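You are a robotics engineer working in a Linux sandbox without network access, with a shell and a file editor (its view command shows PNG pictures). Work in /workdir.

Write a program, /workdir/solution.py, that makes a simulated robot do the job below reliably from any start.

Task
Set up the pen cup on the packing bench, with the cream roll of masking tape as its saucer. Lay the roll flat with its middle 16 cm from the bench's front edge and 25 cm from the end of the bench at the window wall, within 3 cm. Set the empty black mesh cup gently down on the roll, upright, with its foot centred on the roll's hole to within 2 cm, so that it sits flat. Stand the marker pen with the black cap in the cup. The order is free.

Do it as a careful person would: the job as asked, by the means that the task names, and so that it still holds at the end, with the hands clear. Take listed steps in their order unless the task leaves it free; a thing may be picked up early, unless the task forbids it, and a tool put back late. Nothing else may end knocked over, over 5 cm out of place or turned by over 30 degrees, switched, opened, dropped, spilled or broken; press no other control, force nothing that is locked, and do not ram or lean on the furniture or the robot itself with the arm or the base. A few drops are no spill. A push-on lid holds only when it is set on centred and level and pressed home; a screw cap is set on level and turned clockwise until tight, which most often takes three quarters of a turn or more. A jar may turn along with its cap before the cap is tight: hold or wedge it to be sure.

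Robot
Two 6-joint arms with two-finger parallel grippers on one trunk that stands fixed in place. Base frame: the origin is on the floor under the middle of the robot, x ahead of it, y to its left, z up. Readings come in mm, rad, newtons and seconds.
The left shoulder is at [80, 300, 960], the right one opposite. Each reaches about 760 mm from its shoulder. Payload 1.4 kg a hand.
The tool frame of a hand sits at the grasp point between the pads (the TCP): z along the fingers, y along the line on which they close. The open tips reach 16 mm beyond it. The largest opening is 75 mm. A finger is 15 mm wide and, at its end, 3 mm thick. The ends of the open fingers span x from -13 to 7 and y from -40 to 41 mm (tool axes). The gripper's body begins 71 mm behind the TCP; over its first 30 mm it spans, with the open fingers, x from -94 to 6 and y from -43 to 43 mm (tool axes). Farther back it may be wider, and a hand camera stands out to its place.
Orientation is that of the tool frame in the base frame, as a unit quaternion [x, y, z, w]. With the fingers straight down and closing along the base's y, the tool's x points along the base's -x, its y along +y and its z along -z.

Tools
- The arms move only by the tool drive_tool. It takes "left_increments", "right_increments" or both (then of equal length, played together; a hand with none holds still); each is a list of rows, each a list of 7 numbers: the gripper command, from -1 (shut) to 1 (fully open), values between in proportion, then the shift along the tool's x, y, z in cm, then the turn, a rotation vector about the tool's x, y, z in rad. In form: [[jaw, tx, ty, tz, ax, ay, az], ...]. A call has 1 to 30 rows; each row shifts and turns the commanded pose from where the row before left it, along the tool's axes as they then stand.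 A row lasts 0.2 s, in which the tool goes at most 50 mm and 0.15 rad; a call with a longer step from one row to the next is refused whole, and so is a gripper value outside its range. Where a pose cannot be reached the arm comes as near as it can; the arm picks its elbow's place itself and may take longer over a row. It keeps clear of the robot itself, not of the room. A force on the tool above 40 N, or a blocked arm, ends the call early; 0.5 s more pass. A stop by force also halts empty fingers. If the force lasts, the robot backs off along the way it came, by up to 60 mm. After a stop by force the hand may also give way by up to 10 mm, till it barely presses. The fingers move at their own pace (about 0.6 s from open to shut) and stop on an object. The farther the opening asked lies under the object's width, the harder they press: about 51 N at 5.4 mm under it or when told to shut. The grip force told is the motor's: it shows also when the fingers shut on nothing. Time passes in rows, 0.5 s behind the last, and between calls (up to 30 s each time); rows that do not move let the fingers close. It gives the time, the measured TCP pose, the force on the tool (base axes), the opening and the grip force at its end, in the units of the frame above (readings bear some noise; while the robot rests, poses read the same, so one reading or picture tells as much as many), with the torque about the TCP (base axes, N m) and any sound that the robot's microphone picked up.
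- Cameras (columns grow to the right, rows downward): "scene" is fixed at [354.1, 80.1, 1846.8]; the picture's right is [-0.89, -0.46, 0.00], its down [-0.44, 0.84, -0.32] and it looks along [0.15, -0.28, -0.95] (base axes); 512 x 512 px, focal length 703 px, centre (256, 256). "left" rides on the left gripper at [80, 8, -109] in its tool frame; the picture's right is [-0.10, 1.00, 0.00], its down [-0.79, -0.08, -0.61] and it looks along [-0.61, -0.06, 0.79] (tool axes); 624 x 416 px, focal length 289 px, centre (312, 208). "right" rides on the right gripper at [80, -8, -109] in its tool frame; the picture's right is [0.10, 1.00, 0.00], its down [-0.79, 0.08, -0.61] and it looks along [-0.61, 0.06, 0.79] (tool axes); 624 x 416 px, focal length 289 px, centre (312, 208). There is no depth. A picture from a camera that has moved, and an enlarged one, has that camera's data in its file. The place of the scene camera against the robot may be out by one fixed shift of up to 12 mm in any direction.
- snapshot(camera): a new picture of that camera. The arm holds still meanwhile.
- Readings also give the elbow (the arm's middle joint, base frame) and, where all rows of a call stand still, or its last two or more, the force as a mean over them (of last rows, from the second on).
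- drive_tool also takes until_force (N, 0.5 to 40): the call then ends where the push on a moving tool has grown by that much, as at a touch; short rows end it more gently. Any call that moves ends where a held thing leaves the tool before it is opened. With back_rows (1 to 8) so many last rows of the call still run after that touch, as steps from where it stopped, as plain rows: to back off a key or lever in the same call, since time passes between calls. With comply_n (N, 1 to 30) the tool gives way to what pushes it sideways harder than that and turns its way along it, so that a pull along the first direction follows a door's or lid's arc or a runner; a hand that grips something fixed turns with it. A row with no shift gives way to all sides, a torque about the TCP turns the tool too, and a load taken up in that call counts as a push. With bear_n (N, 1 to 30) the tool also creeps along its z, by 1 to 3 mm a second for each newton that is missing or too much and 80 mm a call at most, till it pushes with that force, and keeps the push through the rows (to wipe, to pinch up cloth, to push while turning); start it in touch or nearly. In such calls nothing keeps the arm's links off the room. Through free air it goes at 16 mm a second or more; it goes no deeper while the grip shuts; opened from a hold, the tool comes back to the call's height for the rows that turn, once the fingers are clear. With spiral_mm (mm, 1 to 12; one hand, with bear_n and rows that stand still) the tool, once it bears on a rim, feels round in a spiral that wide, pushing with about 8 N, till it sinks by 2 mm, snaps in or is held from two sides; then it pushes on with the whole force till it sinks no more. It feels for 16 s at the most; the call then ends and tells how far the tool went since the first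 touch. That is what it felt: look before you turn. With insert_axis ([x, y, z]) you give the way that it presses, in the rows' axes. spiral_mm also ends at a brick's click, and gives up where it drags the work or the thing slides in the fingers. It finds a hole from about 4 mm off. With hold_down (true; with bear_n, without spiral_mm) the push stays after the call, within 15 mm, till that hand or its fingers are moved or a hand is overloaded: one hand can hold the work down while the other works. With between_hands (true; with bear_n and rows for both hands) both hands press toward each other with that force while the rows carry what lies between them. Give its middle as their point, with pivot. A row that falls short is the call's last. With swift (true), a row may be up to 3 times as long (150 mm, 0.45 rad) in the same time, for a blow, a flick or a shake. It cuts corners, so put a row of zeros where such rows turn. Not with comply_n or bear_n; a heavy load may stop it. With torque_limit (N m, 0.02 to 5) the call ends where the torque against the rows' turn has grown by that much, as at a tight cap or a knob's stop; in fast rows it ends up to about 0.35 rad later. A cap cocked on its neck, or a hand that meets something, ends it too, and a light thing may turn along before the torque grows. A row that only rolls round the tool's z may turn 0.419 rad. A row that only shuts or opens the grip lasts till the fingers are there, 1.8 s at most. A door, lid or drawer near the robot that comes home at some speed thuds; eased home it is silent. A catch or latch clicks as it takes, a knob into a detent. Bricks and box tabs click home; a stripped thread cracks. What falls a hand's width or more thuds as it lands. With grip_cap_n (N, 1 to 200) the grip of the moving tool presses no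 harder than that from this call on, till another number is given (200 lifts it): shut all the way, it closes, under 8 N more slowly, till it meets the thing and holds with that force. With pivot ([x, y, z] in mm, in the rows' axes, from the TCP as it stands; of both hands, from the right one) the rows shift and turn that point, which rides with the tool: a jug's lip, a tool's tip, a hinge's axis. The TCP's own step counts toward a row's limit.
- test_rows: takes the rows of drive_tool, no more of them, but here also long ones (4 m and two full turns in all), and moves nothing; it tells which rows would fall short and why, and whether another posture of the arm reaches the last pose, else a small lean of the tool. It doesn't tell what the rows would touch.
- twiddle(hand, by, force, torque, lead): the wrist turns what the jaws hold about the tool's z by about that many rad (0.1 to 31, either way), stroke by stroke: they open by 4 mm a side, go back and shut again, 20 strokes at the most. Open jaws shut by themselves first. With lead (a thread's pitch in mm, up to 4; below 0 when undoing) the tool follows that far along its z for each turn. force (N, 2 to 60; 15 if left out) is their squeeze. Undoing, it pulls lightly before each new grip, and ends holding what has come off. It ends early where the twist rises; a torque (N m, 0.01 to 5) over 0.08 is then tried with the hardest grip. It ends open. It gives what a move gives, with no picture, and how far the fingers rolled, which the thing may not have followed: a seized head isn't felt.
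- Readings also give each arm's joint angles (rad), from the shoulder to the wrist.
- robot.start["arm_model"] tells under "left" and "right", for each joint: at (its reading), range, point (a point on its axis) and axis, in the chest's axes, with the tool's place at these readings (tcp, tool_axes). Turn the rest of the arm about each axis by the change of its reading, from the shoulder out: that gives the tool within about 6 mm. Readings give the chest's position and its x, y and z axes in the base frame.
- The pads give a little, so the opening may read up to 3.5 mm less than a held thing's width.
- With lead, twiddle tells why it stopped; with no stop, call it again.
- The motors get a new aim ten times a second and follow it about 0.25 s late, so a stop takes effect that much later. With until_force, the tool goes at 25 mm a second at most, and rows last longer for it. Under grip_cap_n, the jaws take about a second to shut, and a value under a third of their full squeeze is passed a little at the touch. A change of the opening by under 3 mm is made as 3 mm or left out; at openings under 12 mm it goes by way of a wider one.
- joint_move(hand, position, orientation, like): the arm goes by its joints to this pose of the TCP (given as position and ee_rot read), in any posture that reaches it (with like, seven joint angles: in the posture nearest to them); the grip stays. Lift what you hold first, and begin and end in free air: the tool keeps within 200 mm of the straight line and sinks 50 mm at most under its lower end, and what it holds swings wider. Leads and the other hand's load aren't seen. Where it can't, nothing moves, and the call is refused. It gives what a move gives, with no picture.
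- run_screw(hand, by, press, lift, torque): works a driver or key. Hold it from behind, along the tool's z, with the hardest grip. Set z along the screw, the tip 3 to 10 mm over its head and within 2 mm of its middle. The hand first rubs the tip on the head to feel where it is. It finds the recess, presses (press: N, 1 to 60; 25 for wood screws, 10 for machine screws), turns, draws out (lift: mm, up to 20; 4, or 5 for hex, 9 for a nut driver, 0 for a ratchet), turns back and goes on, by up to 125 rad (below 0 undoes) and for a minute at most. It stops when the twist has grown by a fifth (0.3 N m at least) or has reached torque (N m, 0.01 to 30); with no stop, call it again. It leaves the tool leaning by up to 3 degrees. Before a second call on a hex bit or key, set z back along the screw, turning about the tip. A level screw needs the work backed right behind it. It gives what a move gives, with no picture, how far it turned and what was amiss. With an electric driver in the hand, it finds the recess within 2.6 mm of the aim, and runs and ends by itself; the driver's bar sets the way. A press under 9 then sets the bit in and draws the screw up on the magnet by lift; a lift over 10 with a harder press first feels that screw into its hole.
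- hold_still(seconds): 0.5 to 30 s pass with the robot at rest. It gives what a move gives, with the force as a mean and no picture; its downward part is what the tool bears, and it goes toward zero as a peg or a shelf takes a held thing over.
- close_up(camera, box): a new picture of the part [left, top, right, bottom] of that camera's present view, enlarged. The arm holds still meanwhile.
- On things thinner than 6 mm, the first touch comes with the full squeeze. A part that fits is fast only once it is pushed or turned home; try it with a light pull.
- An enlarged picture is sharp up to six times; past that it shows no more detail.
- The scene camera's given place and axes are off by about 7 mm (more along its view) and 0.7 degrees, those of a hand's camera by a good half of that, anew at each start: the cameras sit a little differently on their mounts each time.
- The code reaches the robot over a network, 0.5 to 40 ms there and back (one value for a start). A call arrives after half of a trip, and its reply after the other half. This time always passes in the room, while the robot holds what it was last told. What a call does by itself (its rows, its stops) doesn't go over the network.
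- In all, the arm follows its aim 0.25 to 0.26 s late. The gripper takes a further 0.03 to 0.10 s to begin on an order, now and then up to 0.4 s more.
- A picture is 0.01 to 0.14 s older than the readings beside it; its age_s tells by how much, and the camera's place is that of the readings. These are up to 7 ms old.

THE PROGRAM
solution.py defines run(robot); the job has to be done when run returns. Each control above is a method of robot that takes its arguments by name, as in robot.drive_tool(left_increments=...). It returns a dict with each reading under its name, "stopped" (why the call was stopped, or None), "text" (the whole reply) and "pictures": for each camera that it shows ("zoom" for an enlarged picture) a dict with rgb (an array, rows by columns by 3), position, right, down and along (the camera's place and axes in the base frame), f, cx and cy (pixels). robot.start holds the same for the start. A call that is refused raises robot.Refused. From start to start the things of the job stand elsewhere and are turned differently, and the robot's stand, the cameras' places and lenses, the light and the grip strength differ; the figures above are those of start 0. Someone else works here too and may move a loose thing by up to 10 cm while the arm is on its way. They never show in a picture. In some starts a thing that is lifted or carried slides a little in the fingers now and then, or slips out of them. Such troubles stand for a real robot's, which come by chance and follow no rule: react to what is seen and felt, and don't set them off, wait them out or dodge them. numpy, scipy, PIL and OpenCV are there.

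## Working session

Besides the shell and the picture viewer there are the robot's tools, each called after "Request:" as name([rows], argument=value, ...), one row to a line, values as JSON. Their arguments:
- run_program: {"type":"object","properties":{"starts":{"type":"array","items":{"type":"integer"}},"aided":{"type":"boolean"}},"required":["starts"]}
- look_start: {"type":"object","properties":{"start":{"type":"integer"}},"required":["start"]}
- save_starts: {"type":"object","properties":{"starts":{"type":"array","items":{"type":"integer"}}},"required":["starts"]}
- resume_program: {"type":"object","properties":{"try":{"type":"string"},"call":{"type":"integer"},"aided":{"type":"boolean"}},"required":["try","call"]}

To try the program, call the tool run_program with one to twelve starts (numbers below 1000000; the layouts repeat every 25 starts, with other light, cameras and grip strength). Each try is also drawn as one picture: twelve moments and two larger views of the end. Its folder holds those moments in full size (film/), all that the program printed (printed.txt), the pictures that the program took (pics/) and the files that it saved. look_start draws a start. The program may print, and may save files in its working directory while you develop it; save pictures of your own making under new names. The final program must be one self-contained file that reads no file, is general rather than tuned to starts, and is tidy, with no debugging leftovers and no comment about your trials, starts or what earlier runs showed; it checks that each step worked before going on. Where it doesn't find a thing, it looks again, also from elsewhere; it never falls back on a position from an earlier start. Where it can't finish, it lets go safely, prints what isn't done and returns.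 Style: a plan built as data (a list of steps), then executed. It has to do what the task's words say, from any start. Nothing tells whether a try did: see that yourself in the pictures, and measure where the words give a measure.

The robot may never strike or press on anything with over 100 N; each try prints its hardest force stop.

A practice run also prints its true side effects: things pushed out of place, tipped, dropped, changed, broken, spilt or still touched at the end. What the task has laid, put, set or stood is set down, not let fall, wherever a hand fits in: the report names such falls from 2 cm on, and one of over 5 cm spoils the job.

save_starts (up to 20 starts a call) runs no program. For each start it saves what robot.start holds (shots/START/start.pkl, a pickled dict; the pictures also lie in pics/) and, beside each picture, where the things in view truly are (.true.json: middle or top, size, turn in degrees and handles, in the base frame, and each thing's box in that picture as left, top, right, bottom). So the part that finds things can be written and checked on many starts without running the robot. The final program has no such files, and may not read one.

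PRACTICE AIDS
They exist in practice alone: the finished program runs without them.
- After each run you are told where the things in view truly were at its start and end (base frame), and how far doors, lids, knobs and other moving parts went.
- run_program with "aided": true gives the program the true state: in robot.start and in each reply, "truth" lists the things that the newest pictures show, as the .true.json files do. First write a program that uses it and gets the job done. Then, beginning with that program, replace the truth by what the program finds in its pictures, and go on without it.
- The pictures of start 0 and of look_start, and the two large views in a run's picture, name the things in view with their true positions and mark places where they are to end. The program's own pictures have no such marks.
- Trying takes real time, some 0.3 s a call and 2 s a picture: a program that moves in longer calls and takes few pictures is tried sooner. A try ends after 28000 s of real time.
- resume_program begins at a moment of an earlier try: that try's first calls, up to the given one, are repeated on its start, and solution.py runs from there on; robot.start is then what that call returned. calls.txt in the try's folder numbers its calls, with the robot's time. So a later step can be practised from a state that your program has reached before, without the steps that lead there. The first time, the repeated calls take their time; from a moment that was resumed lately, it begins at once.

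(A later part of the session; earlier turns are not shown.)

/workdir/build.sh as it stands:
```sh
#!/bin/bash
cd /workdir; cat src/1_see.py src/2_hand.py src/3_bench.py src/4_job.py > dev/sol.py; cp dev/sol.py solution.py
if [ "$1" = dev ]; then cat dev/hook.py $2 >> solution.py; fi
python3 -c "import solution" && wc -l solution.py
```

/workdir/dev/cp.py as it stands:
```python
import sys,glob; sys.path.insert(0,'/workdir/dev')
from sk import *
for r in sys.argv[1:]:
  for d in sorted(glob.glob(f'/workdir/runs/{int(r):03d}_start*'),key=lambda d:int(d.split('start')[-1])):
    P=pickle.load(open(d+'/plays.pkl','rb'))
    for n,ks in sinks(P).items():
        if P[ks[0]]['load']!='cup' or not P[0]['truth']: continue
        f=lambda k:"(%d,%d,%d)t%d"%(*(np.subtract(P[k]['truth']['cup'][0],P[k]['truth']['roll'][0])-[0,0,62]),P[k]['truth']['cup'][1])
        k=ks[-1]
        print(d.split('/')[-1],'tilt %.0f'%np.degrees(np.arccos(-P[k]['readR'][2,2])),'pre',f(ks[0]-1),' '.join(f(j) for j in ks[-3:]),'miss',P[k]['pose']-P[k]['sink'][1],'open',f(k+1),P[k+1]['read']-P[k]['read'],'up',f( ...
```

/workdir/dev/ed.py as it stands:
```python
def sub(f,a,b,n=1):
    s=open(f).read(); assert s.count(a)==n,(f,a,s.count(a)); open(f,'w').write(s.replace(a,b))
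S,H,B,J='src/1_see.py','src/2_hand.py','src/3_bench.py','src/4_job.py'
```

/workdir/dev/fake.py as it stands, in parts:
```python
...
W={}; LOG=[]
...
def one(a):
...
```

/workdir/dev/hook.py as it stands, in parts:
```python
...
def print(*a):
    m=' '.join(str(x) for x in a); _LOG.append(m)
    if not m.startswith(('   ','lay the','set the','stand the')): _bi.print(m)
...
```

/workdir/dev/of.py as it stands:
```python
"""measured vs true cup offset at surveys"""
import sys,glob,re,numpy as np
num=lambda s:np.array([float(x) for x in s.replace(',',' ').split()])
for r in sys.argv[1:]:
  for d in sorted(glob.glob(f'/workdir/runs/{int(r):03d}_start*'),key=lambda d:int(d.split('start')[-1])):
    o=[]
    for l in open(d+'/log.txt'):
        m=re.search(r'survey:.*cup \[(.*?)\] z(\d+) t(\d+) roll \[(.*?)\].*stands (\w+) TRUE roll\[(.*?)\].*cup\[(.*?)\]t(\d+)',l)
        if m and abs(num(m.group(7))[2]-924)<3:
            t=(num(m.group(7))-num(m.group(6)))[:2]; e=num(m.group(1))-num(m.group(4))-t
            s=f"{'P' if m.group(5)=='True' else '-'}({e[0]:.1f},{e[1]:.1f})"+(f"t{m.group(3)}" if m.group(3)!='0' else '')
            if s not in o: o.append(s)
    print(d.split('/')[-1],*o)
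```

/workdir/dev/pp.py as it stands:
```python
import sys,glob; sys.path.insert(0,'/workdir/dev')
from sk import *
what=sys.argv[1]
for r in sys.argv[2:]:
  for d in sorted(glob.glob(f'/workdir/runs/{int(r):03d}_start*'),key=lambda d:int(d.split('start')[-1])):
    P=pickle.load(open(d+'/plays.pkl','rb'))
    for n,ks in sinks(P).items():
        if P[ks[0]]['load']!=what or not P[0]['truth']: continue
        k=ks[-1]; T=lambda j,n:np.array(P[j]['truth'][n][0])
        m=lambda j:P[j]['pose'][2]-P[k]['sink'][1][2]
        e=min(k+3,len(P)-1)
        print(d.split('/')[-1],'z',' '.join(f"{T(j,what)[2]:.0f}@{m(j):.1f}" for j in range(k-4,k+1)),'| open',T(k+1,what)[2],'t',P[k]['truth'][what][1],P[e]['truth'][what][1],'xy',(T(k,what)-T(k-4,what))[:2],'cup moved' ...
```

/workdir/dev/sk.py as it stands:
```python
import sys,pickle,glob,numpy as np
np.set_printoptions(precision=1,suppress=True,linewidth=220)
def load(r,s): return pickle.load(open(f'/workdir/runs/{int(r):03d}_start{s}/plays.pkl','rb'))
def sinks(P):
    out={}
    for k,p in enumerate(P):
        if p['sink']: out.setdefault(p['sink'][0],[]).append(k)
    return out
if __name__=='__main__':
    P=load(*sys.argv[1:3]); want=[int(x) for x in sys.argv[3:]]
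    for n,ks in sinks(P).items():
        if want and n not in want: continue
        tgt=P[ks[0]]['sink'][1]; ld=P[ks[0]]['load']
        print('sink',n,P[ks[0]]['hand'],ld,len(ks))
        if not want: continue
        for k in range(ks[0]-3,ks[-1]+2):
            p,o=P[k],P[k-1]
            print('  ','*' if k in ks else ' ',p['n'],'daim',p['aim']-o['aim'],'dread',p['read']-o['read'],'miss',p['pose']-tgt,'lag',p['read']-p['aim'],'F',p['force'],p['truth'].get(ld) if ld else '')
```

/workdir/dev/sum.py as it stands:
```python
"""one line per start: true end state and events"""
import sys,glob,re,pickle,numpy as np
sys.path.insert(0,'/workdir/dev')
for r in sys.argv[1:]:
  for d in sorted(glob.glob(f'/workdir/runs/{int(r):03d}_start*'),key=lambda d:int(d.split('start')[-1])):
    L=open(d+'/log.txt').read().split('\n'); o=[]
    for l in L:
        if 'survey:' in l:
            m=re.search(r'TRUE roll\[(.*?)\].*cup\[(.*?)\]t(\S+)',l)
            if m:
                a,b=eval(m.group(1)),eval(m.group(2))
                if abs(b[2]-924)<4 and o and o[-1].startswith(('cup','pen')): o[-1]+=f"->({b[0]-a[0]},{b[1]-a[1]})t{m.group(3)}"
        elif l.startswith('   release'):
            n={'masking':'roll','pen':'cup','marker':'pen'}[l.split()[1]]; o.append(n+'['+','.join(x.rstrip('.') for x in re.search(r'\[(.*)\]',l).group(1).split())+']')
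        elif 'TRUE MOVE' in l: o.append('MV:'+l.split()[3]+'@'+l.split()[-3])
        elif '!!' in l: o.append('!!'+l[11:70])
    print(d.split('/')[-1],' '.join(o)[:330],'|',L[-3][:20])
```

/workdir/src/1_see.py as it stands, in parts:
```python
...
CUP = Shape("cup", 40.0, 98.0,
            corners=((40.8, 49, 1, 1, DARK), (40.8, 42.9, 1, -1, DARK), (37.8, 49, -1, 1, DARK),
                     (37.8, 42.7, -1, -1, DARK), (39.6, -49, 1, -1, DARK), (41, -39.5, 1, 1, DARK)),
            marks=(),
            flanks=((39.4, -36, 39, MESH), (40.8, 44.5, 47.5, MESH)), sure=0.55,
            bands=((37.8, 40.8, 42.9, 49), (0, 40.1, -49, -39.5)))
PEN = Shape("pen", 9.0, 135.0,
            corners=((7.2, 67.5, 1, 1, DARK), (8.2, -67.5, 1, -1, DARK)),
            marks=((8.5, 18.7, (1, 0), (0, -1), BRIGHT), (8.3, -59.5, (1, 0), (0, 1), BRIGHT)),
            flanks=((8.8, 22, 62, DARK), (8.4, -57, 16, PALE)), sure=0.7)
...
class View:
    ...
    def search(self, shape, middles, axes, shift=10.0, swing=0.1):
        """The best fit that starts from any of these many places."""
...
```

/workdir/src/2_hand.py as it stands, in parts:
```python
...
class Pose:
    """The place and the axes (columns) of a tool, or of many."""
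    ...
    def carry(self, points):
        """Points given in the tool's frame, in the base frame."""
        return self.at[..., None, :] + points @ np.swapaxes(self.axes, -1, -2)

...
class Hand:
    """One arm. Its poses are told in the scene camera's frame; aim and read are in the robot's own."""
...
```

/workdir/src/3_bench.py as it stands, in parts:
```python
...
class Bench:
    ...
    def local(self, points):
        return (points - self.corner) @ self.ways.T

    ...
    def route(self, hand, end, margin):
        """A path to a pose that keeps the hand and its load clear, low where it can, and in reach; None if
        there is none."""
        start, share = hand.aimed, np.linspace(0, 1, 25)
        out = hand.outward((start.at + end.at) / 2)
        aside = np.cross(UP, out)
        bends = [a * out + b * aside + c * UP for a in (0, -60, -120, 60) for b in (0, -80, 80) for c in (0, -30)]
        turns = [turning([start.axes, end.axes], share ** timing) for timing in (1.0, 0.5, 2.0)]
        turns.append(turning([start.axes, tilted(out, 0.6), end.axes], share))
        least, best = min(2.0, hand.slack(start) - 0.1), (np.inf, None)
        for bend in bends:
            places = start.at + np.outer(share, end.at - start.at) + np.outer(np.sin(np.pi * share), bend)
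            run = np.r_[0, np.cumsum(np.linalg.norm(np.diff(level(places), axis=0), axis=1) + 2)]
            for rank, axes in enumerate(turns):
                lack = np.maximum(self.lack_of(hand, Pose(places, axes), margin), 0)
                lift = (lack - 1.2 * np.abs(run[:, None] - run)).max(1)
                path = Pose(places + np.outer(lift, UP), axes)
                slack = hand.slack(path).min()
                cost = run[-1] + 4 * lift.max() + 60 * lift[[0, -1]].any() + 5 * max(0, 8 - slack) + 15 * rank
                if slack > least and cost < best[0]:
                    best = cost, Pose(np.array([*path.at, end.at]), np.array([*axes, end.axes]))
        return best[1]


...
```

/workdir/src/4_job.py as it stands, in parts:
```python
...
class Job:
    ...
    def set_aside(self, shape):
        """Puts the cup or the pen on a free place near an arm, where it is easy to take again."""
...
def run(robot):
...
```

```bash
cd /workdir && python3 dev/sum.py 14; python3 dev/cp.py 14; python3 dev/pp.py pen 14;  python3 dev/pp.py roll 14 | cut -c1-110; python3 dev/of.py 14
```

```text
014_start26 !!30 stopped in row 11 (right hand): the held thing left the  MV:masking@42 roll[0,0,-1] cup[2,0,0]->(10,-1)t0 !!147 stopped in row 7 (right hand): the held thing left the  MV:marker@176 pen[2,1,0]->(10,-1)t0 | all done
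014_start27 MV:masking@11 roll[0,0,-1] cup[0,0,0]->(9,-3)t0 pen[6,3,0]->(10,-3)t0 | all done
014_start29 !!34 stopped in row 6 (right hand): the held thing left the t roll[0,0,-1] cup[1,0,0]->(9,-2)t0 !!143 stopped in row 5 (right hand): the held thing left the  pen[3,1,-1]->(9,-2)t0 | all done
014_start30 MV:masking@14 roll[0,0,-1] cup[0,0,0]->(7,0)t0 pen[4,5,-1]->(7,0)t0 | all done
014_start31 roll[0,0,-1] cup[-1,-1,-2]->(2,-4)t0 cup[0,0,0]->(5,4)t0 !!143 stopped in row 5 (right hand): the held thing left the  pen[3,3,-1]->(5,4)t0 | all done
014_start32 roll[0,0,-1] cup[2,-1,0]->(9,2)t0 pen[0,0,1]->(10,2)t0 | all done
014_start33 MV:masking@11 MV:masking@13 MV:masking@14 roll[0,0,-1] cup[0,0,-1]->(11,-1)t0 pen[2,0,-1]->(11,-1)t0 | all done
014_start34 MV:masking@11 MV:masking@13 roll[0,0,-1] cup[0,0,-1]->(8,4)t0 pen[3,1,-1]->(8,4)t0 | all done
014_start41 roll[0,0,-1] cup[0,0,-1]->(9,-1)t0 pen[1,-1,0]->(9,-1)t0 | all done
014_start48 roll[0,0,-1] cup[1,0,0]->(12,-1)t0 pen[4,1,0]->(12,-1)t0 | all done
014_start26 tilt 43 pre (5,-3,28)t0 (7,-2,0)t1 (8,-1,0)t1 (8,-1,0)t1 miss [1.6 0.5 1.7] open (10,-1,0)t0 [ 0.2 -0.3  0. ] up (10,-1,0)t0
014_start27 tilt 43 pre (7,-4,28)t0 (8,-4,0)t1 (9,-3,1)t1 (9,-3,0)t1 miss [1.4 0.8 2. ] open (9,-3,0)t0 [1.4 1.1 0.9] up (9,-3,0)t0
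014_start29 tilt 55 pre (7,-1,29)t0 (7,-1,2)t1 (8,-2,2)t1 (8,-2,0)t1 miss [-0.6 -0.8  0.5] open (9,-2,0)t0 [1.  0.8 1.4] up (9,-2,0)t0
014_start30 tilt 67 pre (6,-1,26)t1 (6,0,0)t0 (7,0,0)t0 (7,0,0)t0 miss [0.8 0.6 2.7] open (7,0,0)t0 [-0.2  0.5 -0.2] up (7,0,0)t0
014_start31 tilt 52 pre (3,-4,28)t1 (3,-4,2)t1 (3,-3,2)t1 (3,-3,2)t1 miss [-0.8  0.   2.1] open (2,-4,0)t0 [2.6 1.5 3.1] up (2,-4,0)t0
014_start31 tilt 37 pre (3,4,28)t0 (4,4,0)t0 (4,5,0)t0 (5,4,0)t0 miss [1.6 1.1 1.8] open (5,4,0)t0 [-1.1  1.2 -0.2] up (5,4,0)t0
014_start32 tilt 68 pre (4,1,27)t1 (7,3,0)t0 (7,3,0)t1 (7,3,0)t1 miss [1.1 0.4 2.6] open (9,2,0)t0 [1.9 0.9 2.5] up (9,2,0)t0
014_start33 tilt 57 pre (10,-1,32)t0 (11,-1,5)t0 (11,-1,3)t1 (11,-1,1)t1 miss [ 0.1 -0.5  0. ] open (11,-1,0)t0 [1.1 1.5 1.1] up (11,-1,0)t0
014_start34 tilt 65 pre (6,2,26)t2 (7,3,1)t2 (8,4,1)t2 (8,4,1)t2 miss [0.7 2.3 2.9] open (8,4,0)t0 [ 0.3 -0.2  0.1] up (8,4,0)t0
014_start41 tilt 52 pre (8,-2,30)t1 (8,-1,1)t1 (9,-1,1)t1 (9,-1,1)t1 miss [-0.2  0.   0.7] open (9,-1,0)t0 [1.7 0.5 1.4] up (9,-1,0)t0
014_start48 tilt 45 pre (10,-1,29)t2 (10,-1,4)t1 (10,-1,1)t1 (11,-1,0)t1 miss [ 1.2 -0.   0.7] open (12,-1,0)t0 [0.1 0.7 0.6] up (12,-1,0)t0
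014_start26 z 948@6.5 947@5.1 947@5.0 947@5.0 947@5.1 | open 947.0 t 81 78 xy [2. 1.] cup moved [0. 0.] [0. 0.]
014_start27 z 949@7.8 947@4.8 946@4.5 946@4.6 946@4.4 | open 946.0 t 78 75 xy [ 1. -1.] cup moved [0. 0.] [1. 0.]
014_start29 z 948@7.4 947@6.1 947@6.1 947@6.0 947@6.2 | open 946.0 t 80 78 xy [2. 1.] cup moved [0. 0.] [0. 0.]
014_start30 z 948@6.8 947@5.4 947@5.4 947@5.2 947@5.3 | open 946.0 t 83 82 xy [ 2. -1.] cup moved [0. 0.] [0. 0.]
014_start31 z 950@7.2 947@4.5 947@4.3 947@3.8 947@3.7 | open 946.0 t 79 76 xy [1. 0.] cup moved [0. 0.] [0. 0.]
014_start32 z 948@10.3 946@8.9 946@8.9 947@8.7 946@8.8 | open 947.0 t 83 83 xy [ 0. -1.] cup moved [1. 0.] [0. 0.]
014_start33 z 948@8.9 947@8.3 947@7.5 947@7.3 947@7.9 | open 946.0 t 80 79 xy [1. 1.] cup moved [0. 0.] [0. 0.]
014_start34 z 949@6.8 947@5.2 947@4.6 947@4.7 947@4.6 | open 946.0 t 79 76 xy [1. 0.] cup moved [0. 0.] [0. 0.]
014_start41 z 948@9.6 947@8.4 947@8.5 947@8.3 947@8.5 | open 947.0 t 83 83 xy [1. 0.] cup moved [0. 0.] [0. 0.]
014_start48 z 948@7.6 946@6.1 946@6.0 947@6.0 946@6.4 | open 946.0 t 83 80 xy [ 1. -1.] cup moved [0. 0.] [0. 0.]
014_start26 z 866@6.6 863@3.2 863@3.1 863@2.8 863@2.9 | open 862.0 t 0 0 xy [2. 1.] cup moved [0. 0.] [0. 0.]
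014_start27 z 865@4.4 863@2.3 863@2.4 863@2.1 863@2.1 | open 862.0 t 0 0 xy [0. 0.] cup moved [0. 0.] [0. 0.]
014_start29 z 866@5.9 863@2.8 863@2.6 863@2.8 863@2.8 | open 862.0 t 0 0 xy [0. 0.] cup moved [0. 0.] [0. 0.]
014_start30 z 867@9.0 864@5.0 863@4.4 863@4.1 863@4.1 | open 862.0 t 0 0 xy [0. 0.] cup moved [0. 0.] [0. 0.]
014_start31 z 863@4.8 863@4.2 863@3.7 863@4.0 863@4.1 | open 862.0 t 0 0 xy [2. 1.] cup moved [0. 0.] [0. 0.]
014_start32 z 870@12.2 863@5.9 863@5.5 863@5.4 863@5.5 | open 862.0 t 1 0 xy [0. 0.] cup moved [0. 0.] [0. 0.]
014_start33 z 867@6.9 863@3.5 863@2.9 863@2.9 863@2.6 | open 862.0 t 0 0 xy [2. 2.] cup moved [0. 0.] [0. 0.]
014_start34 z 864@4.3 863@3.1 863@2.8 863@2.8 863@2.9 | open 862.0 t 0 0 xy [1. 1.] cup moved [0. 0.] [0. 0.]
014_start41 z 864@3.3 863@2.3 863@2.1 863@2.5 863@2.5 | open 862.0 t 0 0 xy [2. 1.] cup moved [0. 0.] [0. 0.]
014_start48 z 864@3.0 863@1.1 863@0.9 863@0.8 863@0.9 | open 862.0 t 0 0 xy [-1. -1.] cup moved [0. 0.] [0. 0.
014_start26 -(0.0,1.2) -(0.2,1.3) P(0.1,1.3)
014_start27 -(0.3,-0.8) P(-0.7,-0.8)
014_start29 -(-0.2,1.3) -(-0.5,1.0) P(-0.4,0.9)
014_start30 -(0.7,0.6) P(0.9,0.4)
014_start31 -(0.7,-0.3) -(0.0,-0.2) -(0.1,-0.3) P(0.2,-0.1)
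014_start32 -(-0.5,-1.2) P(-0.8,-1.4)
014_start33 -(-0.9,-0.3) P(-0.9,-0.3)
014_start34 -(0.0,1.2) P(0.2,1.2)
014_start41 -(-0.3,-1.7) P(-0.3,-1.6)
014_start48 -(-1.1,0.8) P(-0.9,0.6)
```

View /workdir/runs/014_start31/film.png

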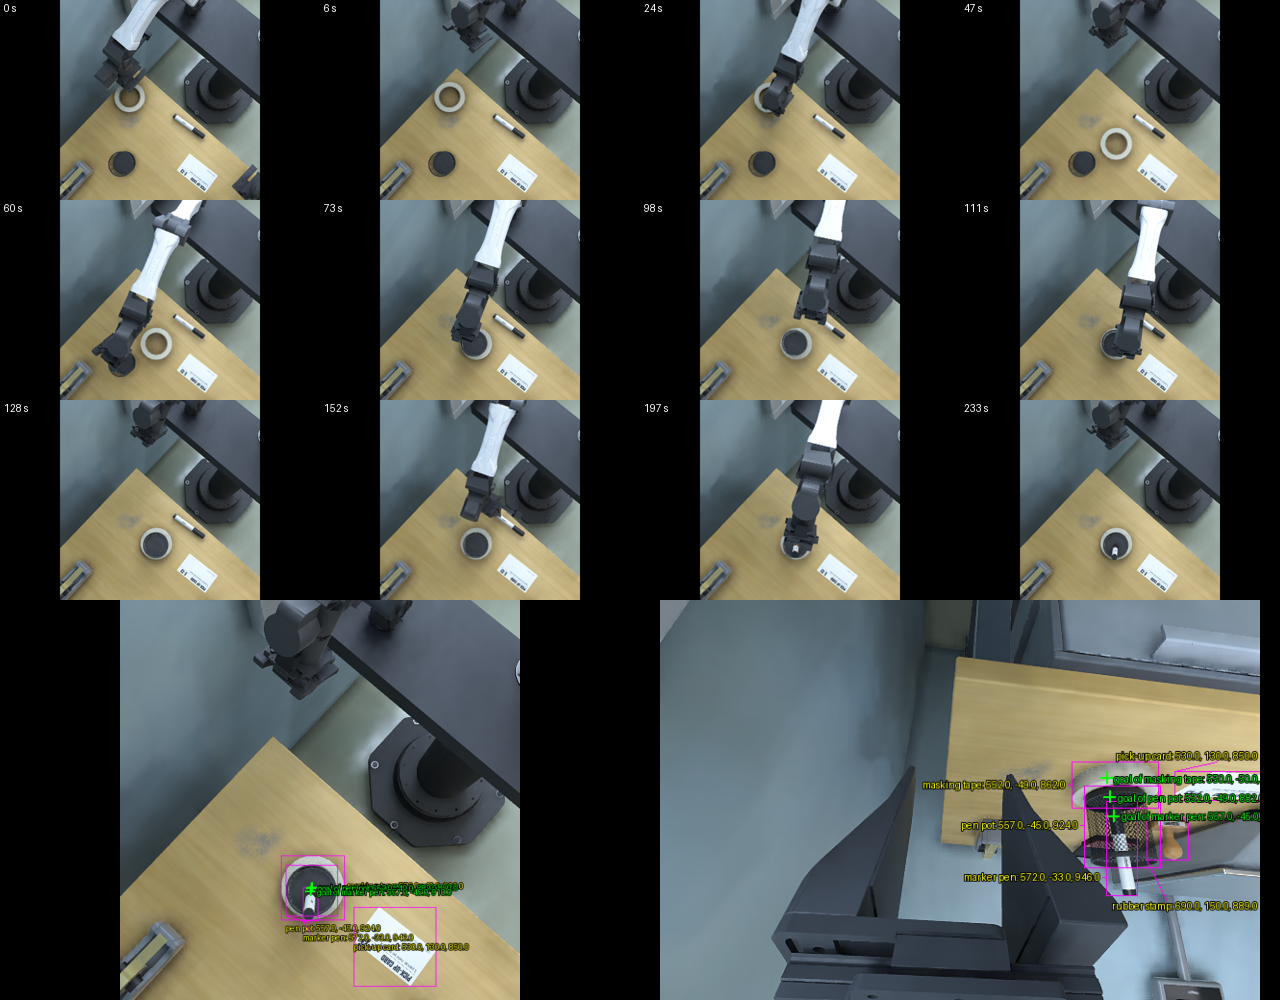

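```bash
cd /workdir && cat > dev/sl.py <<'EOF'
import sys,glob,re; sys.path.insert(0,'/workdir/dev')
from sk import *
for r in sys.argv[1:]:
  for d in sorted(glob.glob(f'/workdir/runs/{int(r):03d}_start*'),key=lambda d:int(d.split('start')[-1])):
    P=pickle.load(open(d+'/plays.pkl','rb')); txt=open(d+'/log.txt').read()
    for m in re.finditer(r'!! call (\d+) stopped in row (\d+).*?held thing left',txt):
        n=int(m.group(1)); k=next(i for i,p in enumerate(P) if p['n']==n); p=P[k]; ld=p['load']
        after=re.search(r'survey:.*'+ld+r' \[(.*?)\] z(\d+) t(\d+).*TRUE (.*)',txt[m.end():])
        print(d.split('/')[-1],ld,'row',m.group(2),'/',p['rows'],'tcp',P[k-1]['pose'].round(),'->',p['pose'].round(),'tilt %.0f'%np.degrees(np.arccos(-p['readR'][2,2])),'open',P[k-1]['open'],p['open'],'before',P[k-1]['truth'].get(ld),'after local',after and after.group(1))
EOF
python3 dev/sl.py 9 10 11 12 13 14
```

```text
009_start10 roll row 4 / 16 tcp [ 469. -199.  895.] -> [ 486. -157.  909.] tilt 31 open 17.3 0.0 before ([482.0, -244.0, 884.0], 1) after local 94.2 62.8
009_start10 pen row 1 / 23 tcp [451. -12. 892.] -> [451. -12. 892.] tilt 18 open 16.9 0.0 before ([440.0, 28.0, 860.0], 40) after local  46.5 323. 
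012_start3 roll row 8 / 12 tcp [ 498. -168.  899.] -> [518. -72. 910.] tilt 33 open 18.4 0.0 before ([514.0, -199.0, 887.0], 0) after local 140.5 171.9
012_start3 roll row 7 / 7 tcp [513. -96. 898.] -> [527. -22. 903.] tilt 32 open 18.4 0.0 before ([530.0, -128.0, 889.0], 1) after local 159.3 248. 
013_start31 roll row 7 / 14 tcp [ 475. -196.  895.] -> [ 499. -111.  907.] tilt 31 open 18.5 0.0 before ([490.0, -237.0, 885.0], 0) after local 116.7 125.6
013_start31 pen row 11 / 23 tcp [419. -61. 893.] -> [449. -74. 966.] tilt 23 open 15.4 0.0 before ([417.0, -6.0, 882.0], 11) after local  63.  262.8
013_start35 roll row 7 / 16 tcp [ 475. -189.  896.] -> [ 502. -114.  910.] tilt 33 open 17.2 0.0 before ([479.0, -246.0, 886.0], 0) after local 105.   99.6
013_start43 roll row 8 / 11 tcp [ 469. -196.  898.] -> [ 504. -105.  909.] tilt 28 open 18.3 0.0 before ([494.0, -233.0, 887.0], 0) after local 131.2 183.9
014_start26 roll row 11 / 14 tcp [ 368. -171.  898.] -> [476. -88. 908.] tilt 32 open 17.6 0.0 before ([390.0, -220.0, 887.0], 1) after local 129.9 192. 
014_start26 pen row 7 / 25 tcp [384. -82. 896.] -> [392. -89. 946.] tilt 11 open 15.6 0.0 before ([382.0, -38.0, 883.0], 2) after local  40.1 296.1
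014_start29 roll row 6 / 10 tcp [ 457. -125.  897.] -> [431. -79. 899.] tilt 33 open 16.0 0.0 before ([486.0, -134.0, 887.0], 1) after local 180.9 195.5
014_start29 pen row 5 / 23 tcp [351. -14. 897.] -> [349. -11. 927.] tilt 3 open 15.7 0.0 before ([358.0, -30.0, 885.0], 2) after local  65.  275.5
014_start31 pen row 5 / 5 tcp [418. -62. 882.] -> [420. -62. 896.] tilt 18 open 15.6 0.0 before ([417.0, -6.0, 869.0], 1) after local  27.6 289.7
```

```bash
cd /workdir && cat dev/fake.py
```

```text
"""offline planner test: perfect readings, perception replaced by truth"""
import sys,pickle,io,contextlib,time; sys.path.insert(0,'/workdir/dev')
import sol,lay,numpy as np
from sol import *
from multiprocessing import Pool
np.set_printoptions(precision=1,suppress=True,linewidth=200)
NAME={ROLL:'masking tape',CUP:'pen pot',PEN:'marker pen'}
class R:
    class Refused(Exception): pass
    def __init__(s,i): s.start=pickle.load(open(f'/workdir/shots/{i}/start.pkl','rb'))
    def snapshot(s,camera): return s.start
W={}; LOG=[]
def play(s,rows):
    s.read=s.aim; s.parked=False; LOG.append(len(rows))
    if s.jaw>-0.99: s.opening=(s.jaw+1)*37.5
    elif s.load is None: s.opening={ROLL:18,CUP:5,PEN:16}[W['target']]
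Hand.play=play
def sink(s,pose,near=0):
    s.nudge(pose.at-s.pose.at+5*UP*(near>5)); return 0.0
Hand.sink=sink
Hand.find_mount=lambda s,v:None
def survey(s):
    for h in s.hands: s.park(h)
    if s.bench is None:
        v=View(s.robot.start['pictures']['scene'])
        s.bench=Bench(*find_corner(v)); off=W['off']=s.bench.corner-np.r_[W['corner'],850]
        for h in s.hands: h.read=h.aim=h.read; h.bias=-off+W['rng'].normal(size=3)*4; h.twist=turn(W['rng'].normal(size=3)*0.025)
        for sh,t in W['orig'].items(): s.things[sh]=Thing(sh,t.middle+off,t.axis)
        for h in s.hands:
            k=h.read; h.read=W['start'][h.name]; h.hide_from(v); h.read=k
        s.bench.map_clutter(v)
        for sh,t in W['th'].items(): s.things[sh]=Thing(sh,t.middle+off,t.axis)
    s.bench.pen_stands=abs(s.things[PEN].axis[2])>0.7
    for sh in (ROLL,CUP,PEN): s.settle(s.things[sh])
Job.survey=survey
Job.recheck=lambda s,sh:set(sh)
def home_in(s,hand,shape,*a):
    W['target']=shape; hand.matched=True; return True
Job.home_in=home_in
Job.sight=lambda s,v,sh,sp:s.things[sh]
Hand.look=lambda s:None
Hand.match=lambda s,a,b,p:setattr(s,'matched',True)
Job.check_load=lambda s,h:None
_ch=Job.choose
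def choose(s,shape,*a):
    r=_ch(s,shape,*a); W['ch'][shape.name]=r[0] and (r[0].name[0],round(np.degrees(r[1].tilt)),round(np.degrees(r[1].turn)),r[1].side); return r
Job.choose=choose
def one(a):
    i,seed=a; rng=np.random.default_rng(seed*100+i); W.clear(); LOG.clear(); T=lay.truth(i); c=np.array(lay.corner(i),float)[:2]
    th={}
    for sh,n in NAME.items():
        y=np.radians(T[n]['yaw']); th[sh]=Thing(sh,np.array(T[n]['centre']),np.array([np.cos(y),np.sin(y),0]) if sh is PEN else UP)
    W['orig']=dict(th); mv=''
    if seed:
        sh=[ROLL,CUP,PEN][seed%3]
        for _ in range(1000):
            d=unit(level(rng.normal(size=3)))*rng.uniform(55,100); t=Thing(sh,th[sh].middle+d,turn(UP*rng.uniform(-.3,.3))@th[sh].axis)
            sk=t.skin()
            if (sk[:,:2]-c).min()>5 and all(Bench.gap(sk,o).min()>5 for k,o in th.items() if k is not sh) and norm(t.middle[:2]-c-[300,450])>100 and norm(t.middle[:2]-c-[460,120])>110 and (sk[:,1]-c[1]).max()<470: break
        th[sh]=t; mv=f"{sh.name}->{t.middle[:2]-c}"
    r=R(i); W.update(th=th,corner=c,rng=rng,ch={})
    W['start']={n:Pose(np.array(r.start[n+'_position']),Rotation.from_quat(r.start[n+'_ee_rot']).as_matrix()) for n in ('left','right')}
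    o=io.StringIO(); t0=time.time()
    with contextlib.redirect_stdout(o):
        try: run(r)
        except Exception:
            import traceback; print(traceback.format_exc())
    L=o.getvalue().strip().split('\n')
    return i,seed,mv,L,dict(W['ch']),sum(LOG),time.time()-t0
if __name__=='__main__':
    seeds=range(int(sys.argv[1]),int(sys.argv[2]),3 if "-3" in sys.argv else 1); sys.argv=[a for a in sys.argv if a!="-3"]; ii=[int(x) for x in sys.argv[3:]] or range(25)
    bad=0
    with Pool(2) as p:
        for i,seed,mv,L,ch,rows,dt in p.imap(one,[(i,s) for s in seeds for i in ii]):
            bad+=L[-1]!='all done'
            tr=[l for l in L if not l.startswith(('lay the','set the','stand the','not done','all done'))]
            if tr or L[-1]!="all done" or len(L)>5 or ch["pen"][3]<0: print('BAD' if L[-1]!='all done' else 'ok ',i,seed,mv,list(ch.values())[-1],len(L),[(l[:44],tr.count(l)) for l in dict.fromkeys(tr)][:3],flush=True)
    print('bad',bad)
```

```bash
cd /workdir && cat > dev/fedge.py <<'EOF'
"""how near the front edge / how high are loads carried"""
import sys; sys.path.insert(0,'/workdir/dev')
import fake
from fake import *
_d=Hand.drive
def drive(s,aims,pace):
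    if s.load:
        P=Pose(aims.at-s.bias,aims.axes@s.twist); m=P.carry(s.load.middle[None])[:,0]
        loc=W['job'].bench.local(m); W.setdefault('tr',{}).setdefault(s.load.shape.name,[]).extend(np.c_[loc,m[:,2]-850])
    _d(s,aims,pace)
Hand.drive=drive
_i=Job.__init__
def init(s,r): _i(s,r); W['job']=s
Job.__init__=init
def two(a):
    r=one(a); o=f"{a} {r[3][-1]}"
    for k,v in W.get('tr',{}).items():
        v=np.array(v); j=v[:,0].argmin(); o+=f" | {k} from {v[0,0]:.0f} min back {v[j,0]:.0f} h{v[j,2]:.0f} min along {v[:,1].min():.0f} top {v[:,2].max():.0f}"
    return o
if __name__=='__main__':
    with Pool(2) as p:
        for o in p.imap(two,[(i,0) for i in range(25)]): print(o)
EOF
python3 dev/fedge.py
```

```text
(0, 0) all done | roll from 129 min back 129 h36 min along 116 top 42 | cup from 271 min back 165 h104 min along 79 top 104 | pen from 14 min back -14 h72 min along 200 top 220
(1, 0) all done | roll from 49 min back 49 h36 min along 130 top 60 | cup from 311 min back 165 h104 min along 69 top 104 | pen from 39 min back 36 h88 min along 204 top 220
(2, 0) all done | roll from 55 min back 55 h36 min along 193 top 42 | cup from 255 min back 165 h104 min along 39 top 104 | pen from 26 min back 26 h51 min along 250 top 220
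(3, 0) all done | roll from 123 min back 123 h36 min along 100 top 42 | cup from 311 min back 165 h104 min along 248 top 104 | pen from 41 min back 41 h33 min along 204 top 220
(4, 0) all done | roll from 196 min back 160 h60 min along 166 top 60 | cup from 385 min back 165 h104 min along 209 top 104 | pen from 66 min back 17 h79 min along 177 top 220
(5, 0) all done | roll from 134 min back 134 h36 min along 57 top 42 | cup from 314 min back 165 h104 min along 236 top 104 | pen from 23 min back 23 h33 min along 250 top 220
(6, 0) all done | roll from 99 min back 99 h36 min along 62 top 42 | cup from 287 min back 165 h104 min along 207 top 104 | pen from 35 min back 33 h81 min along 205 top 220
(7, 0) all done | roll from 133 min back 133 h36 min along 78 top 42 | cup from 317 min back 165 h104 min along 250 top 104 | pen from 57 min back 14 h78 min along 250 top 220
(8, 0) all done | roll from 98 min back 98 h36 min along 112 top 60 | cup from 298 min back 165 h104 min along 136 top 104 | pen from 48 min back 3 h76 min along 183 top 220
(9, 0) all done | roll from 85 min back 85 h36 min along 70 top 42 | cup from 319 min back 165 h104 min along 250 top 104 | pen from 20 min back 20 h51 min along 204 top 220
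(10, 0) all done | roll from 86 min back 86 h36 min along 52 top 60 | cup from 264 min back 165 h104 min along 80 top 104 | pen from 51 min back 51 h33 min along 202 top 220
(11, 0) all done | roll from 155 min back 155 h36 min along 88 top 42 | cup from 340 min back 165 h104 min along 215 top 104 | pen from 43 min back 40 h63 min along 194 top 220
(12, 0) all done | roll from 51 min back 51 h36 min along 61 top 42 | cup from 306 min back 165 h104 min along 69 top 104 | pen from 23 min back 23 h33 min along 250 top 220
(13, 0) all done | roll from 54 min back 54 h36 min along 100 top 42 | cup from 298 min back 165 h104 min along 195 top 104 | pen from 18 min back 18 h33 min along 211 top 220
(14, 0) all done | roll from 141 min back 141 h36 min along 152 top 42 | cup from 275 min back 165 h104 min along 38 top 104 | pen from 32 min back -11 h79 min along 193 top 220
(15, 0) all done | roll from 150 min back 150 h36 min along 142 top 42 | cup from 302 min back 165 h104 min along 59 top 104 | pen from 37 min back 36 h57 min along 250 top 220
(16, 0) all done | roll from 138 min back 138 h36 min along 74 top 42 | cup from 340 min back 165 h104 min along 206 top 104 | pen from 40 min back 38 h88 min along 206 top 220
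(17, 0) all done | roll from 140 min back 140 h36 min along 169 top 42 | cup from 289 min back 165 h104 min along 90 top 104 | pen from 17 min back -17 h75 min along 190 top 220
(18, 0) all done | roll from 101 min back 101 h36 min along 117 top 42 | cup from 272 min back 165 h104 min along 79 top 104 | pen from 65 min back 56 h70 min along 250 top 220
(19, 0) all done | roll from 163 min back 160 h42 min along 120 top 42 | cup from 299 min back 165 h104 min along 237 top 104 | pen from 30 min back 30 h51 min along 250 top 220
(20, 0) all done | roll from 57 min back 57 h36 min along 123 top 42 | cup from 237 min back 165 h104 min along 79 top 104 | pen from 28 min back -9 h79 min along 200 top 220
(21, 0) all done | roll from 164 min back 160 h42 min along 166 top 42 | cup from 291 min back 165 h104 min along 73 top 104 | pen from 71 min back 64 h91 min along 250 top 220
(22, 0) all done | roll from 146 min back 146 h36 min along 105 top 42 | cup from 306 min back 165 h104 min along 33 top 104 | pen from 44 min back 44 h33 min along 204 top 220
(23, 0) all done | roll from 44 min back 44 h36 min along 129 top 42 | cup from 328 min back 165 h104 min along 218 top 104 | pen from 50 min back 47 h62 min along 250 top 220
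(24, 0) all done | roll from 39 min back 39 h36 min along 98 top 42 | cup from 281 min back 165 h104 min along 250 top 104 | pen from 34 min back 33 h96 min along 203 top 220
```

```bash
cd /workdir && python3 - <<'EOF'
import sys; sys.path.insert(0,'dev')
from ed import *
sub(B,'''        """A path to a pose that keeps the hand and its load clear, low where it can, and in reach; None if
        there is none."""''','''        """A path to a pose that keeps the hand and its load clear and in reach, and the load low and well over
        the bench where it can; None if there is none."""''')
sub(B,'''                cost = run[-1] + 4 * lift.max() + 60 * lift[[0, -1]].any() + 5 * max(0, 8 - slack) + 15 * rank
''','''                cost = run[-1] + 4 * lift.max() + 60 * lift[[0, -1]].any() + 5 * max(0, 8 - slack) + 15 * rank
                if hand.load:
                    cost += 12 * np.maximum(0, 60 - self.local(path.carry(hand.load.middle[None]))).sum(-1).mean()
''')
EOF
./build.sh dev; sed -i 's/| {k} from {v\[0,0\]:.0f} min back {v\[j,0\]:.0f} h{v\[j,2\]:.0f} min along {v\[:,1\].min():.0f} top {v\[:,2\].max():.0f}"/| {k} " + (" ".join(f"{x[0]:.0f}^{x[2]:.0f}" for x in v[:28:3]) if k=="pen" else f"{v[:,0].min():.0f} top {v[:,2].max():.0f}")/' dev/fedge.py; python3 dev/fedge.py
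```

```text
1565 solution.py
(0, 0) all done | roll 129 top 42 | cup 165 top 104 | pen 14^33 20^49 28^59 34^72 40^84 44^98 49^136 55^132 65^127 88^220
(1, 0) all done | roll 49 top 60 | cup 165 top 104 | pen 39^33 47^88 59^80 69^73 76^78 80^86 82^96 80^122 78^127 88^220
(2, 0) all done | roll 55 top 42 | cup 165 top 104 | pen 26^33 36^53 51^60 64^68 74^77 81^86 85^93 86^102 86^114 97^220
(3, 0) all done | roll 123 top 42 | cup 165 top 104 | pen 41^33 43^94 46^115 47^131 47^153 48^149 51^139 58^133 72^128 88^220
(4, 0) all done | roll 160 top 60 | cup 165 top 104 | pen 66^33 63^44 59^52 56^63 56^75 57^87 60^99 65^127 71^127 92^220
(5, 0) all done | roll 134 top 42 | cup 165 top 104 | pen 23^33 34^53 51^61 66^70 77^78 84^86 88^94 88^102 86^118 96^220
(6, 0) all done | roll 99 top 42 | cup 165 top 104 | pen 35^33 44^83 58^73 69^71 77^78 82^87 83^96 81^122 78^127 88^220
(7, 0) all done | roll 133 top 42 | cup 165 top 104 | pen 57^33 58^54 60^63 61^71 63^78 65^85 68^92 72^104 77^118 97^220
(8, 0) all done | roll 98 top 60 | cup 165 top 104 | pen 48^33 47^54 46^62 46^69 47^76 50^82 55^94 61^106 68^120 92^220
(9, 0) all done | roll 85 top 42 | cup 165 top 104 | pen 20^33 29^53 44^61 57^69 67^78 73^87 76^96 77^108 77^122 88^220
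(10, 0) all done | roll 86 top 60 | cup 165 top 104 | pen 51^33 51^70 51^63 51^62 52^70 54^78 57^89 62^106 69^115 88^220
(11, 0) all done | roll 155 top 42 | cup 165 top 104 | pen 43^33 46^50 49^59 50^73 50^85 51^96 54^105 61^127 75^123 92^220
(12, 0) all done | roll 51 top 42 | cup 165 top 104 | pen 23^33 46^53 80^60 106^69 124^77 130^86 125^93 111^102 92^127 96^220
(13, 0) all done | roll 54 top 42 | cup 165 top 104 | pen 18^33 23^49 30^59 36^73 40^85 44^96 48^125 54^131 64^133 85^220
(14, 0) all done | roll 141 top 42 | cup 165 top 104 | pen 32^33 37^49 42^59 47^81 49^83 52^98 55^131 60^127 70^123 85^220
(15, 0) all done | roll 150 top 42 | cup 165 top 104 | pen 37^33 48^53 64^60 77^68 87^77 92^86 93^93 91^102 88^118 97^220
(16, 0) all done | roll 138 top 42 | cup 165 top 104 | pen 40^33 38^89 38^88 38^86 41^94 46^117 53^127 62^127 73^128 87^220
(17, 0) all done | roll 140 top 42 | cup 165 top 104 | pen 17^33 26^49 37^59 46^72 52^84 57^95 60^105 64^115 71^127 92^220
(18, 0) all done | roll 101 top 42 | cup 165 top 104 | pen 65^33 61^52 58^59 56^67 57^75 60^84 66^93 74^104 84^119 101^220
(19, 0) all done | roll 160 top 42 | cup 165 top 104 | pen 30^33 42^54 60^61 75^70 86^78 93^87 94^94 91^102 87^118 96^220
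(20, 0) all done | roll 57 top 42 | cup 165 top 104 | pen 28^33 35^74 43^77 50^81 54^80 57^89 59^99 61^128 66^122 88^220
(21, 0) all done | roll 160 top 42 | cup 165 top 104 | pen 71^33 64^93 64^89 66^112 69^128 72^128 76^130 80^132 85^134 102^220
(22, 0) all done | roll 146 top 42 | cup 165 top 104 | pen 44^33 46^98 48^108 49^122 49^145 49^150 52^142 58^134 72^128 88^220
(23, 0) all done | roll 44 top 42 | cup 165 top 104 | pen 50^33 54^49 58^58 59^71 59^83 60^92 62^100 70^107 85^119 103^220
(24, 0) all done | roll 39 top 42 | cup 165 top 104 | pen 34^33 43^88 56^74 68^70 77^79 82^87 83^95 82^108 79^127 89^220
```

```bash
cd /workdir && cat > dev/extra.py <<'EOF'

# ---- force recovery paths
_F={'pen':1,'cup':1,'back':1}
_sp=Job.stand_pen
def _stand(s):
    if _F['pen']: _F['pen']=0; print('FORCED aside pen'); return s.set_aside(PEN)
    _sp(s)
Job.stand_pen=_stand
_sc=Job.set_cup
def _setc(s):
    if _F['cup']: _F['cup']=0; print('FORCED aside cup'); return s.set_aside(CUP)
    _sc(s)
Job.set_cup=_setc
_hi=Job.home_in
def _home(s,hand,shape,*a):
    if shape is CUP and hand.load and _F['back']: _F['back']=0; print('FORCED put back'); return False
    return _hi(s,hand,shape,*a)
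Job.home_in=_home
EOF
./build.sh dev dev/extra.py
```

```text
1583 solution.py
```

Request:
run_program(starts=[25,37,39,42], aided=true)

```text
start 25: the program ran to its end; ended at 347 s after 314 calls; force stops 0; side effects: none; picture: runs/015_start25/film.png
truly, at the start (base frame, mm): masking tape middle [522.0, -182.0, 862.0], turned -156.0 degrees; pen pot middle [665.0, -205.0, 899.0], turned 38.0 degrees; marker pen middle [406.0, -24.0, 859.0], turned -87.0 degrees; pick-up card middle [530.0, 130.0, 850.0], turned -86.0 degrees; rubber stamp middle [690.0, 150.0, 889.0], turned -82.0 degrees; top drawer middle [611.0, 30.0, 641.0], slid to 0.0 (shut 0.0, open 328.0); parcel scale middle [805.0, 400.0, 1060.0], turned -90.0 degrees
truly, at the end (base frame, mm): masking tape middle [552.0, -47.0, 862.0], turned -145.0 degrees; pen pot middle [558.0, -48.0, 924.0], turned 59.0 degrees; marker pen middle [580.0, -47.0, 947.0], turned 172.0 degrees; pick-up card middle [530.0, 130.0, 850.0], turned -86.0 degrees; rubber stamp middle [690.0, 150.0, 889.0], turned -82.0 degrees
truly, parts that move: top drawer slides from 0 (shut) to 328 (open) mm: 0 at the start, 0 to 0 on the way, 0 at the end; parcel scale tare button slides from 0 (shut) to 2 (open) mm: -0 at the start, -0 to -0 on the way, -0 at the end; ink pad lid turns from 0 (shut) to 170 (open) degrees: 170 at the start, 170 to 170 on the way, 170 at the end; second drawer slides from 0 (shut) to 328 (open) mm: 0 at the start, 0 to 0 on the way, 0 at the end
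FORCED aside cup
FORCED aside pen
the pen has been moved by 86 mm
FORCED put back
the cup is no longer on the roll
the right hand was stopped: stopped in row 5 (right hand): the held thing left the tool; the commanded pose is now the measured one
the right hand doesn't get where it is sent
all done
cpu 47.5 calls 314 pics 97

start 37: the program ran to its end; ended at 325 s after 281 calls; force stops 0; side effects: none; picture: runs/015_start37/film.png
truly, at the start (base frame, mm): masking tape middle [445.0, -238.0, 862.0], turned -15.0 degrees; pen pot middle [700.0, -222.0, 899.0], turned 178.0 degrees; marker pen middle [419.0, 70.0, 859.0], turned -102.0 degrees; pick-up card middle [530.0, 130.0, 850.0], turned -86.0 degrees; rubber stamp middle [690.0, 150.0, 889.0], turned -82.0 degrees; top drawer middle [611.0, 30.0, 641.0], slid to 0.0 (shut 0.0, open 328.0); parcel scale middle [805.0, 400.0, 1060.0], turned -90.0 degrees
truly, at the end (base frame, mm): masking tape middle [554.0, -47.0, 862.0], turned 0.0 degrees; pen pot middle [560.0, -51.0, 924.0], turned -162.0 degrees; marker pen middle [576.0, -63.0, 946.0], turned 129.0 degrees; pick-up card middle [530.0, 130.0, 850.0], turned -86.0 degrees; parcel scale tare button middle [606.0, 340.0, 914.0], slid to -0.0 (shut 0.0, open 2.0); rubber stamp middle [690.0, 150.0, 889.0], turned -82.0 degrees
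truly, parts that move: top drawer slides from 0 (shut) to 328 (open) mm: 0 at the start, 0 to 0 on the way, 0 at the end; parcel scale tare button slides from 0 (shut) to 2 (open) mm: -0 at the start, -0 to -0 on the way, -0 at the end; ink pad lid turns from 0 (shut) to 170 (open) degrees: 170 at the start, 170 to 170 on the way, 170 at the end; second drawer slides from 0 (shut) to 328 (open) mm: 0 at the start, 0 to 0 on the way, 0 at the end
FORCED aside cup
FORCED aside pen
FORCED put back
the cup is no longer on the roll
all done
cpu 45.3 calls 281 pics 87

start 39: the program ran to its end; ended at 385 s after 334 calls; force stops 0; side effects: none; picture: runs/015_start39/film.png
truly, at the start (base frame, mm): masking tape middle [536.0, -198.0, 862.0], turned 75.0 degrees; pen pot middle [669.0, -309.0, 899.0], turned 7.0 degrees; marker pen middle [427.0, -92.0, 859.0], turned -81.0 degrees; parcel scale tare button middle [606.0, 290.0, 914.0], slid to -0.0 (shut 0.0, open 2.0); pick-up card middle [530.0, 80.0, 850.0], turned -86.0 degrees; rubber stamp middle [690.0, 100.0, 889.0], turned -82.0 degrees; parcel scale middle [805.0, 350.0, 1060.0], turned -90.0 degrees; top drawer middle [611.0, -20.0, 641.0], slid to 0.0 (shut 0.0, open 328.0)
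truly, at the end (base frame, mm): masking tape middle [555.0, -96.0, 862.0], turned 85.0 degrees; pen pot middle [566.0, -95.0, 924.0], turned 21.0 degrees; marker pen middle [584.0, -97.0, 946.0], turned -178.0 degrees; parcel scale tare button middle [606.0, 290.0, 914.0], slid to -0.0 (shut 0.0, open 2.0); pick-up card middle [530.0, 80.0, 850.0], turned -86.0 degrees; rubber stamp middle [690.0, 100.0, 889.0], turned -82.0 degrees
truly, parts that move: parcel scale tare button slides from 0 (shut) to 2 (open) mm: -0 at the start, -0 to -0 on the way, -0 at the end; top drawer slides from 0 (shut) to 328 (open) mm: 0 at the start, 0 to 0 on the way, 0 at the end; ink pad lid turns from 0 (shut) to 170 (open) degrees: 170 at the start, 170 to 170 on the way, 170 at the end; second drawer slides from 0 (shut) to 328 (open) mm: 0 at the start, 0 to 0 on the way, 0 at the end
FORCED aside cup
the cup has been moved by 97 mm
FORCED aside pen
FORCED put back
the cup is no longer on the roll
the right hand was stopped: stopped in row 4 (right hand): the held thing left the tool; the commanded pose is now the measured one
the right hand doesn't get where it is sent
all done
cpu 64.9 calls 334 pics 105

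start 42: the program ran to its end; ended at 325 s after 286 calls; force stops 0; side effects: none; picture: runs/015_start42/film.png
truly, at the start (base frame, mm): masking tape middle [484.0, -130.0, 862.0], turned 94.0 degrees; pen pot middle [633.0, -194.0, 899.0], turned -33.0 degrees; marker pen middle [361.0, 21.0, 859.0], turned -80.0 degrees; pick-up card middle [480.0, 130.0, 850.0], turned -86.0 degrees; rubber stamp middle [640.0, 150.0, 889.0], turned -82.0 degrees; parcel scale middle [755.0, 400.0, 1060.0], turned -90.0 degrees; top drawer middle [561.0, 30.0, 641.0], slid to 0.0 (shut 0.0, open 328.0); tape dispenser middle [800.0, -180.0, 886.0], turned 0.0 degrees; ink pad middle [804.0, 130.0, 857.0], turned -90.0 degrees
truly, at the end (base frame, mm): masking tape middle [502.0, -46.0, 862.0], turned 97.0 degrees; pen pot middle [510.0, -46.0, 924.0], turned -25.0 degrees; marker pen middle [529.0, -49.0, 945.0], turned 176.0 degrees; parcel scale tare button middle [556.0, 340.0, 914.0], slid to -0.0 (shut 0.0, open 2.0); pick-up card middle [480.0, 130.0, 850.0], turned -86.0 degrees; rubber stamp middle [640.0, 150.0, 889.0], turned -82.0 degrees
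truly, parts that move: top drawer slides from 0 (shut) to 328 (open) mm: 0 at the start, 0 to 0 on the way, 0 at the end; parcel scale tare button slides from 0 (shut) to 2 (open) mm: -0 at the start, -0 to -0 on the way, -0 at the end; ink pad lid turns from 0 (shut) to 170 (open) degrees: 170 at the start, 170 to 170 on the way, 170 at the end; second drawer slides from 0 (shut) to 328 (open) mm: 0 at the start, 0 to 0 on the way, 0 at the end
FORCED aside cup
FORCED aside pen
FORCED put back
the cup is no longer on the roll
all done
cpu 45.7 calls 286 pics 86
```

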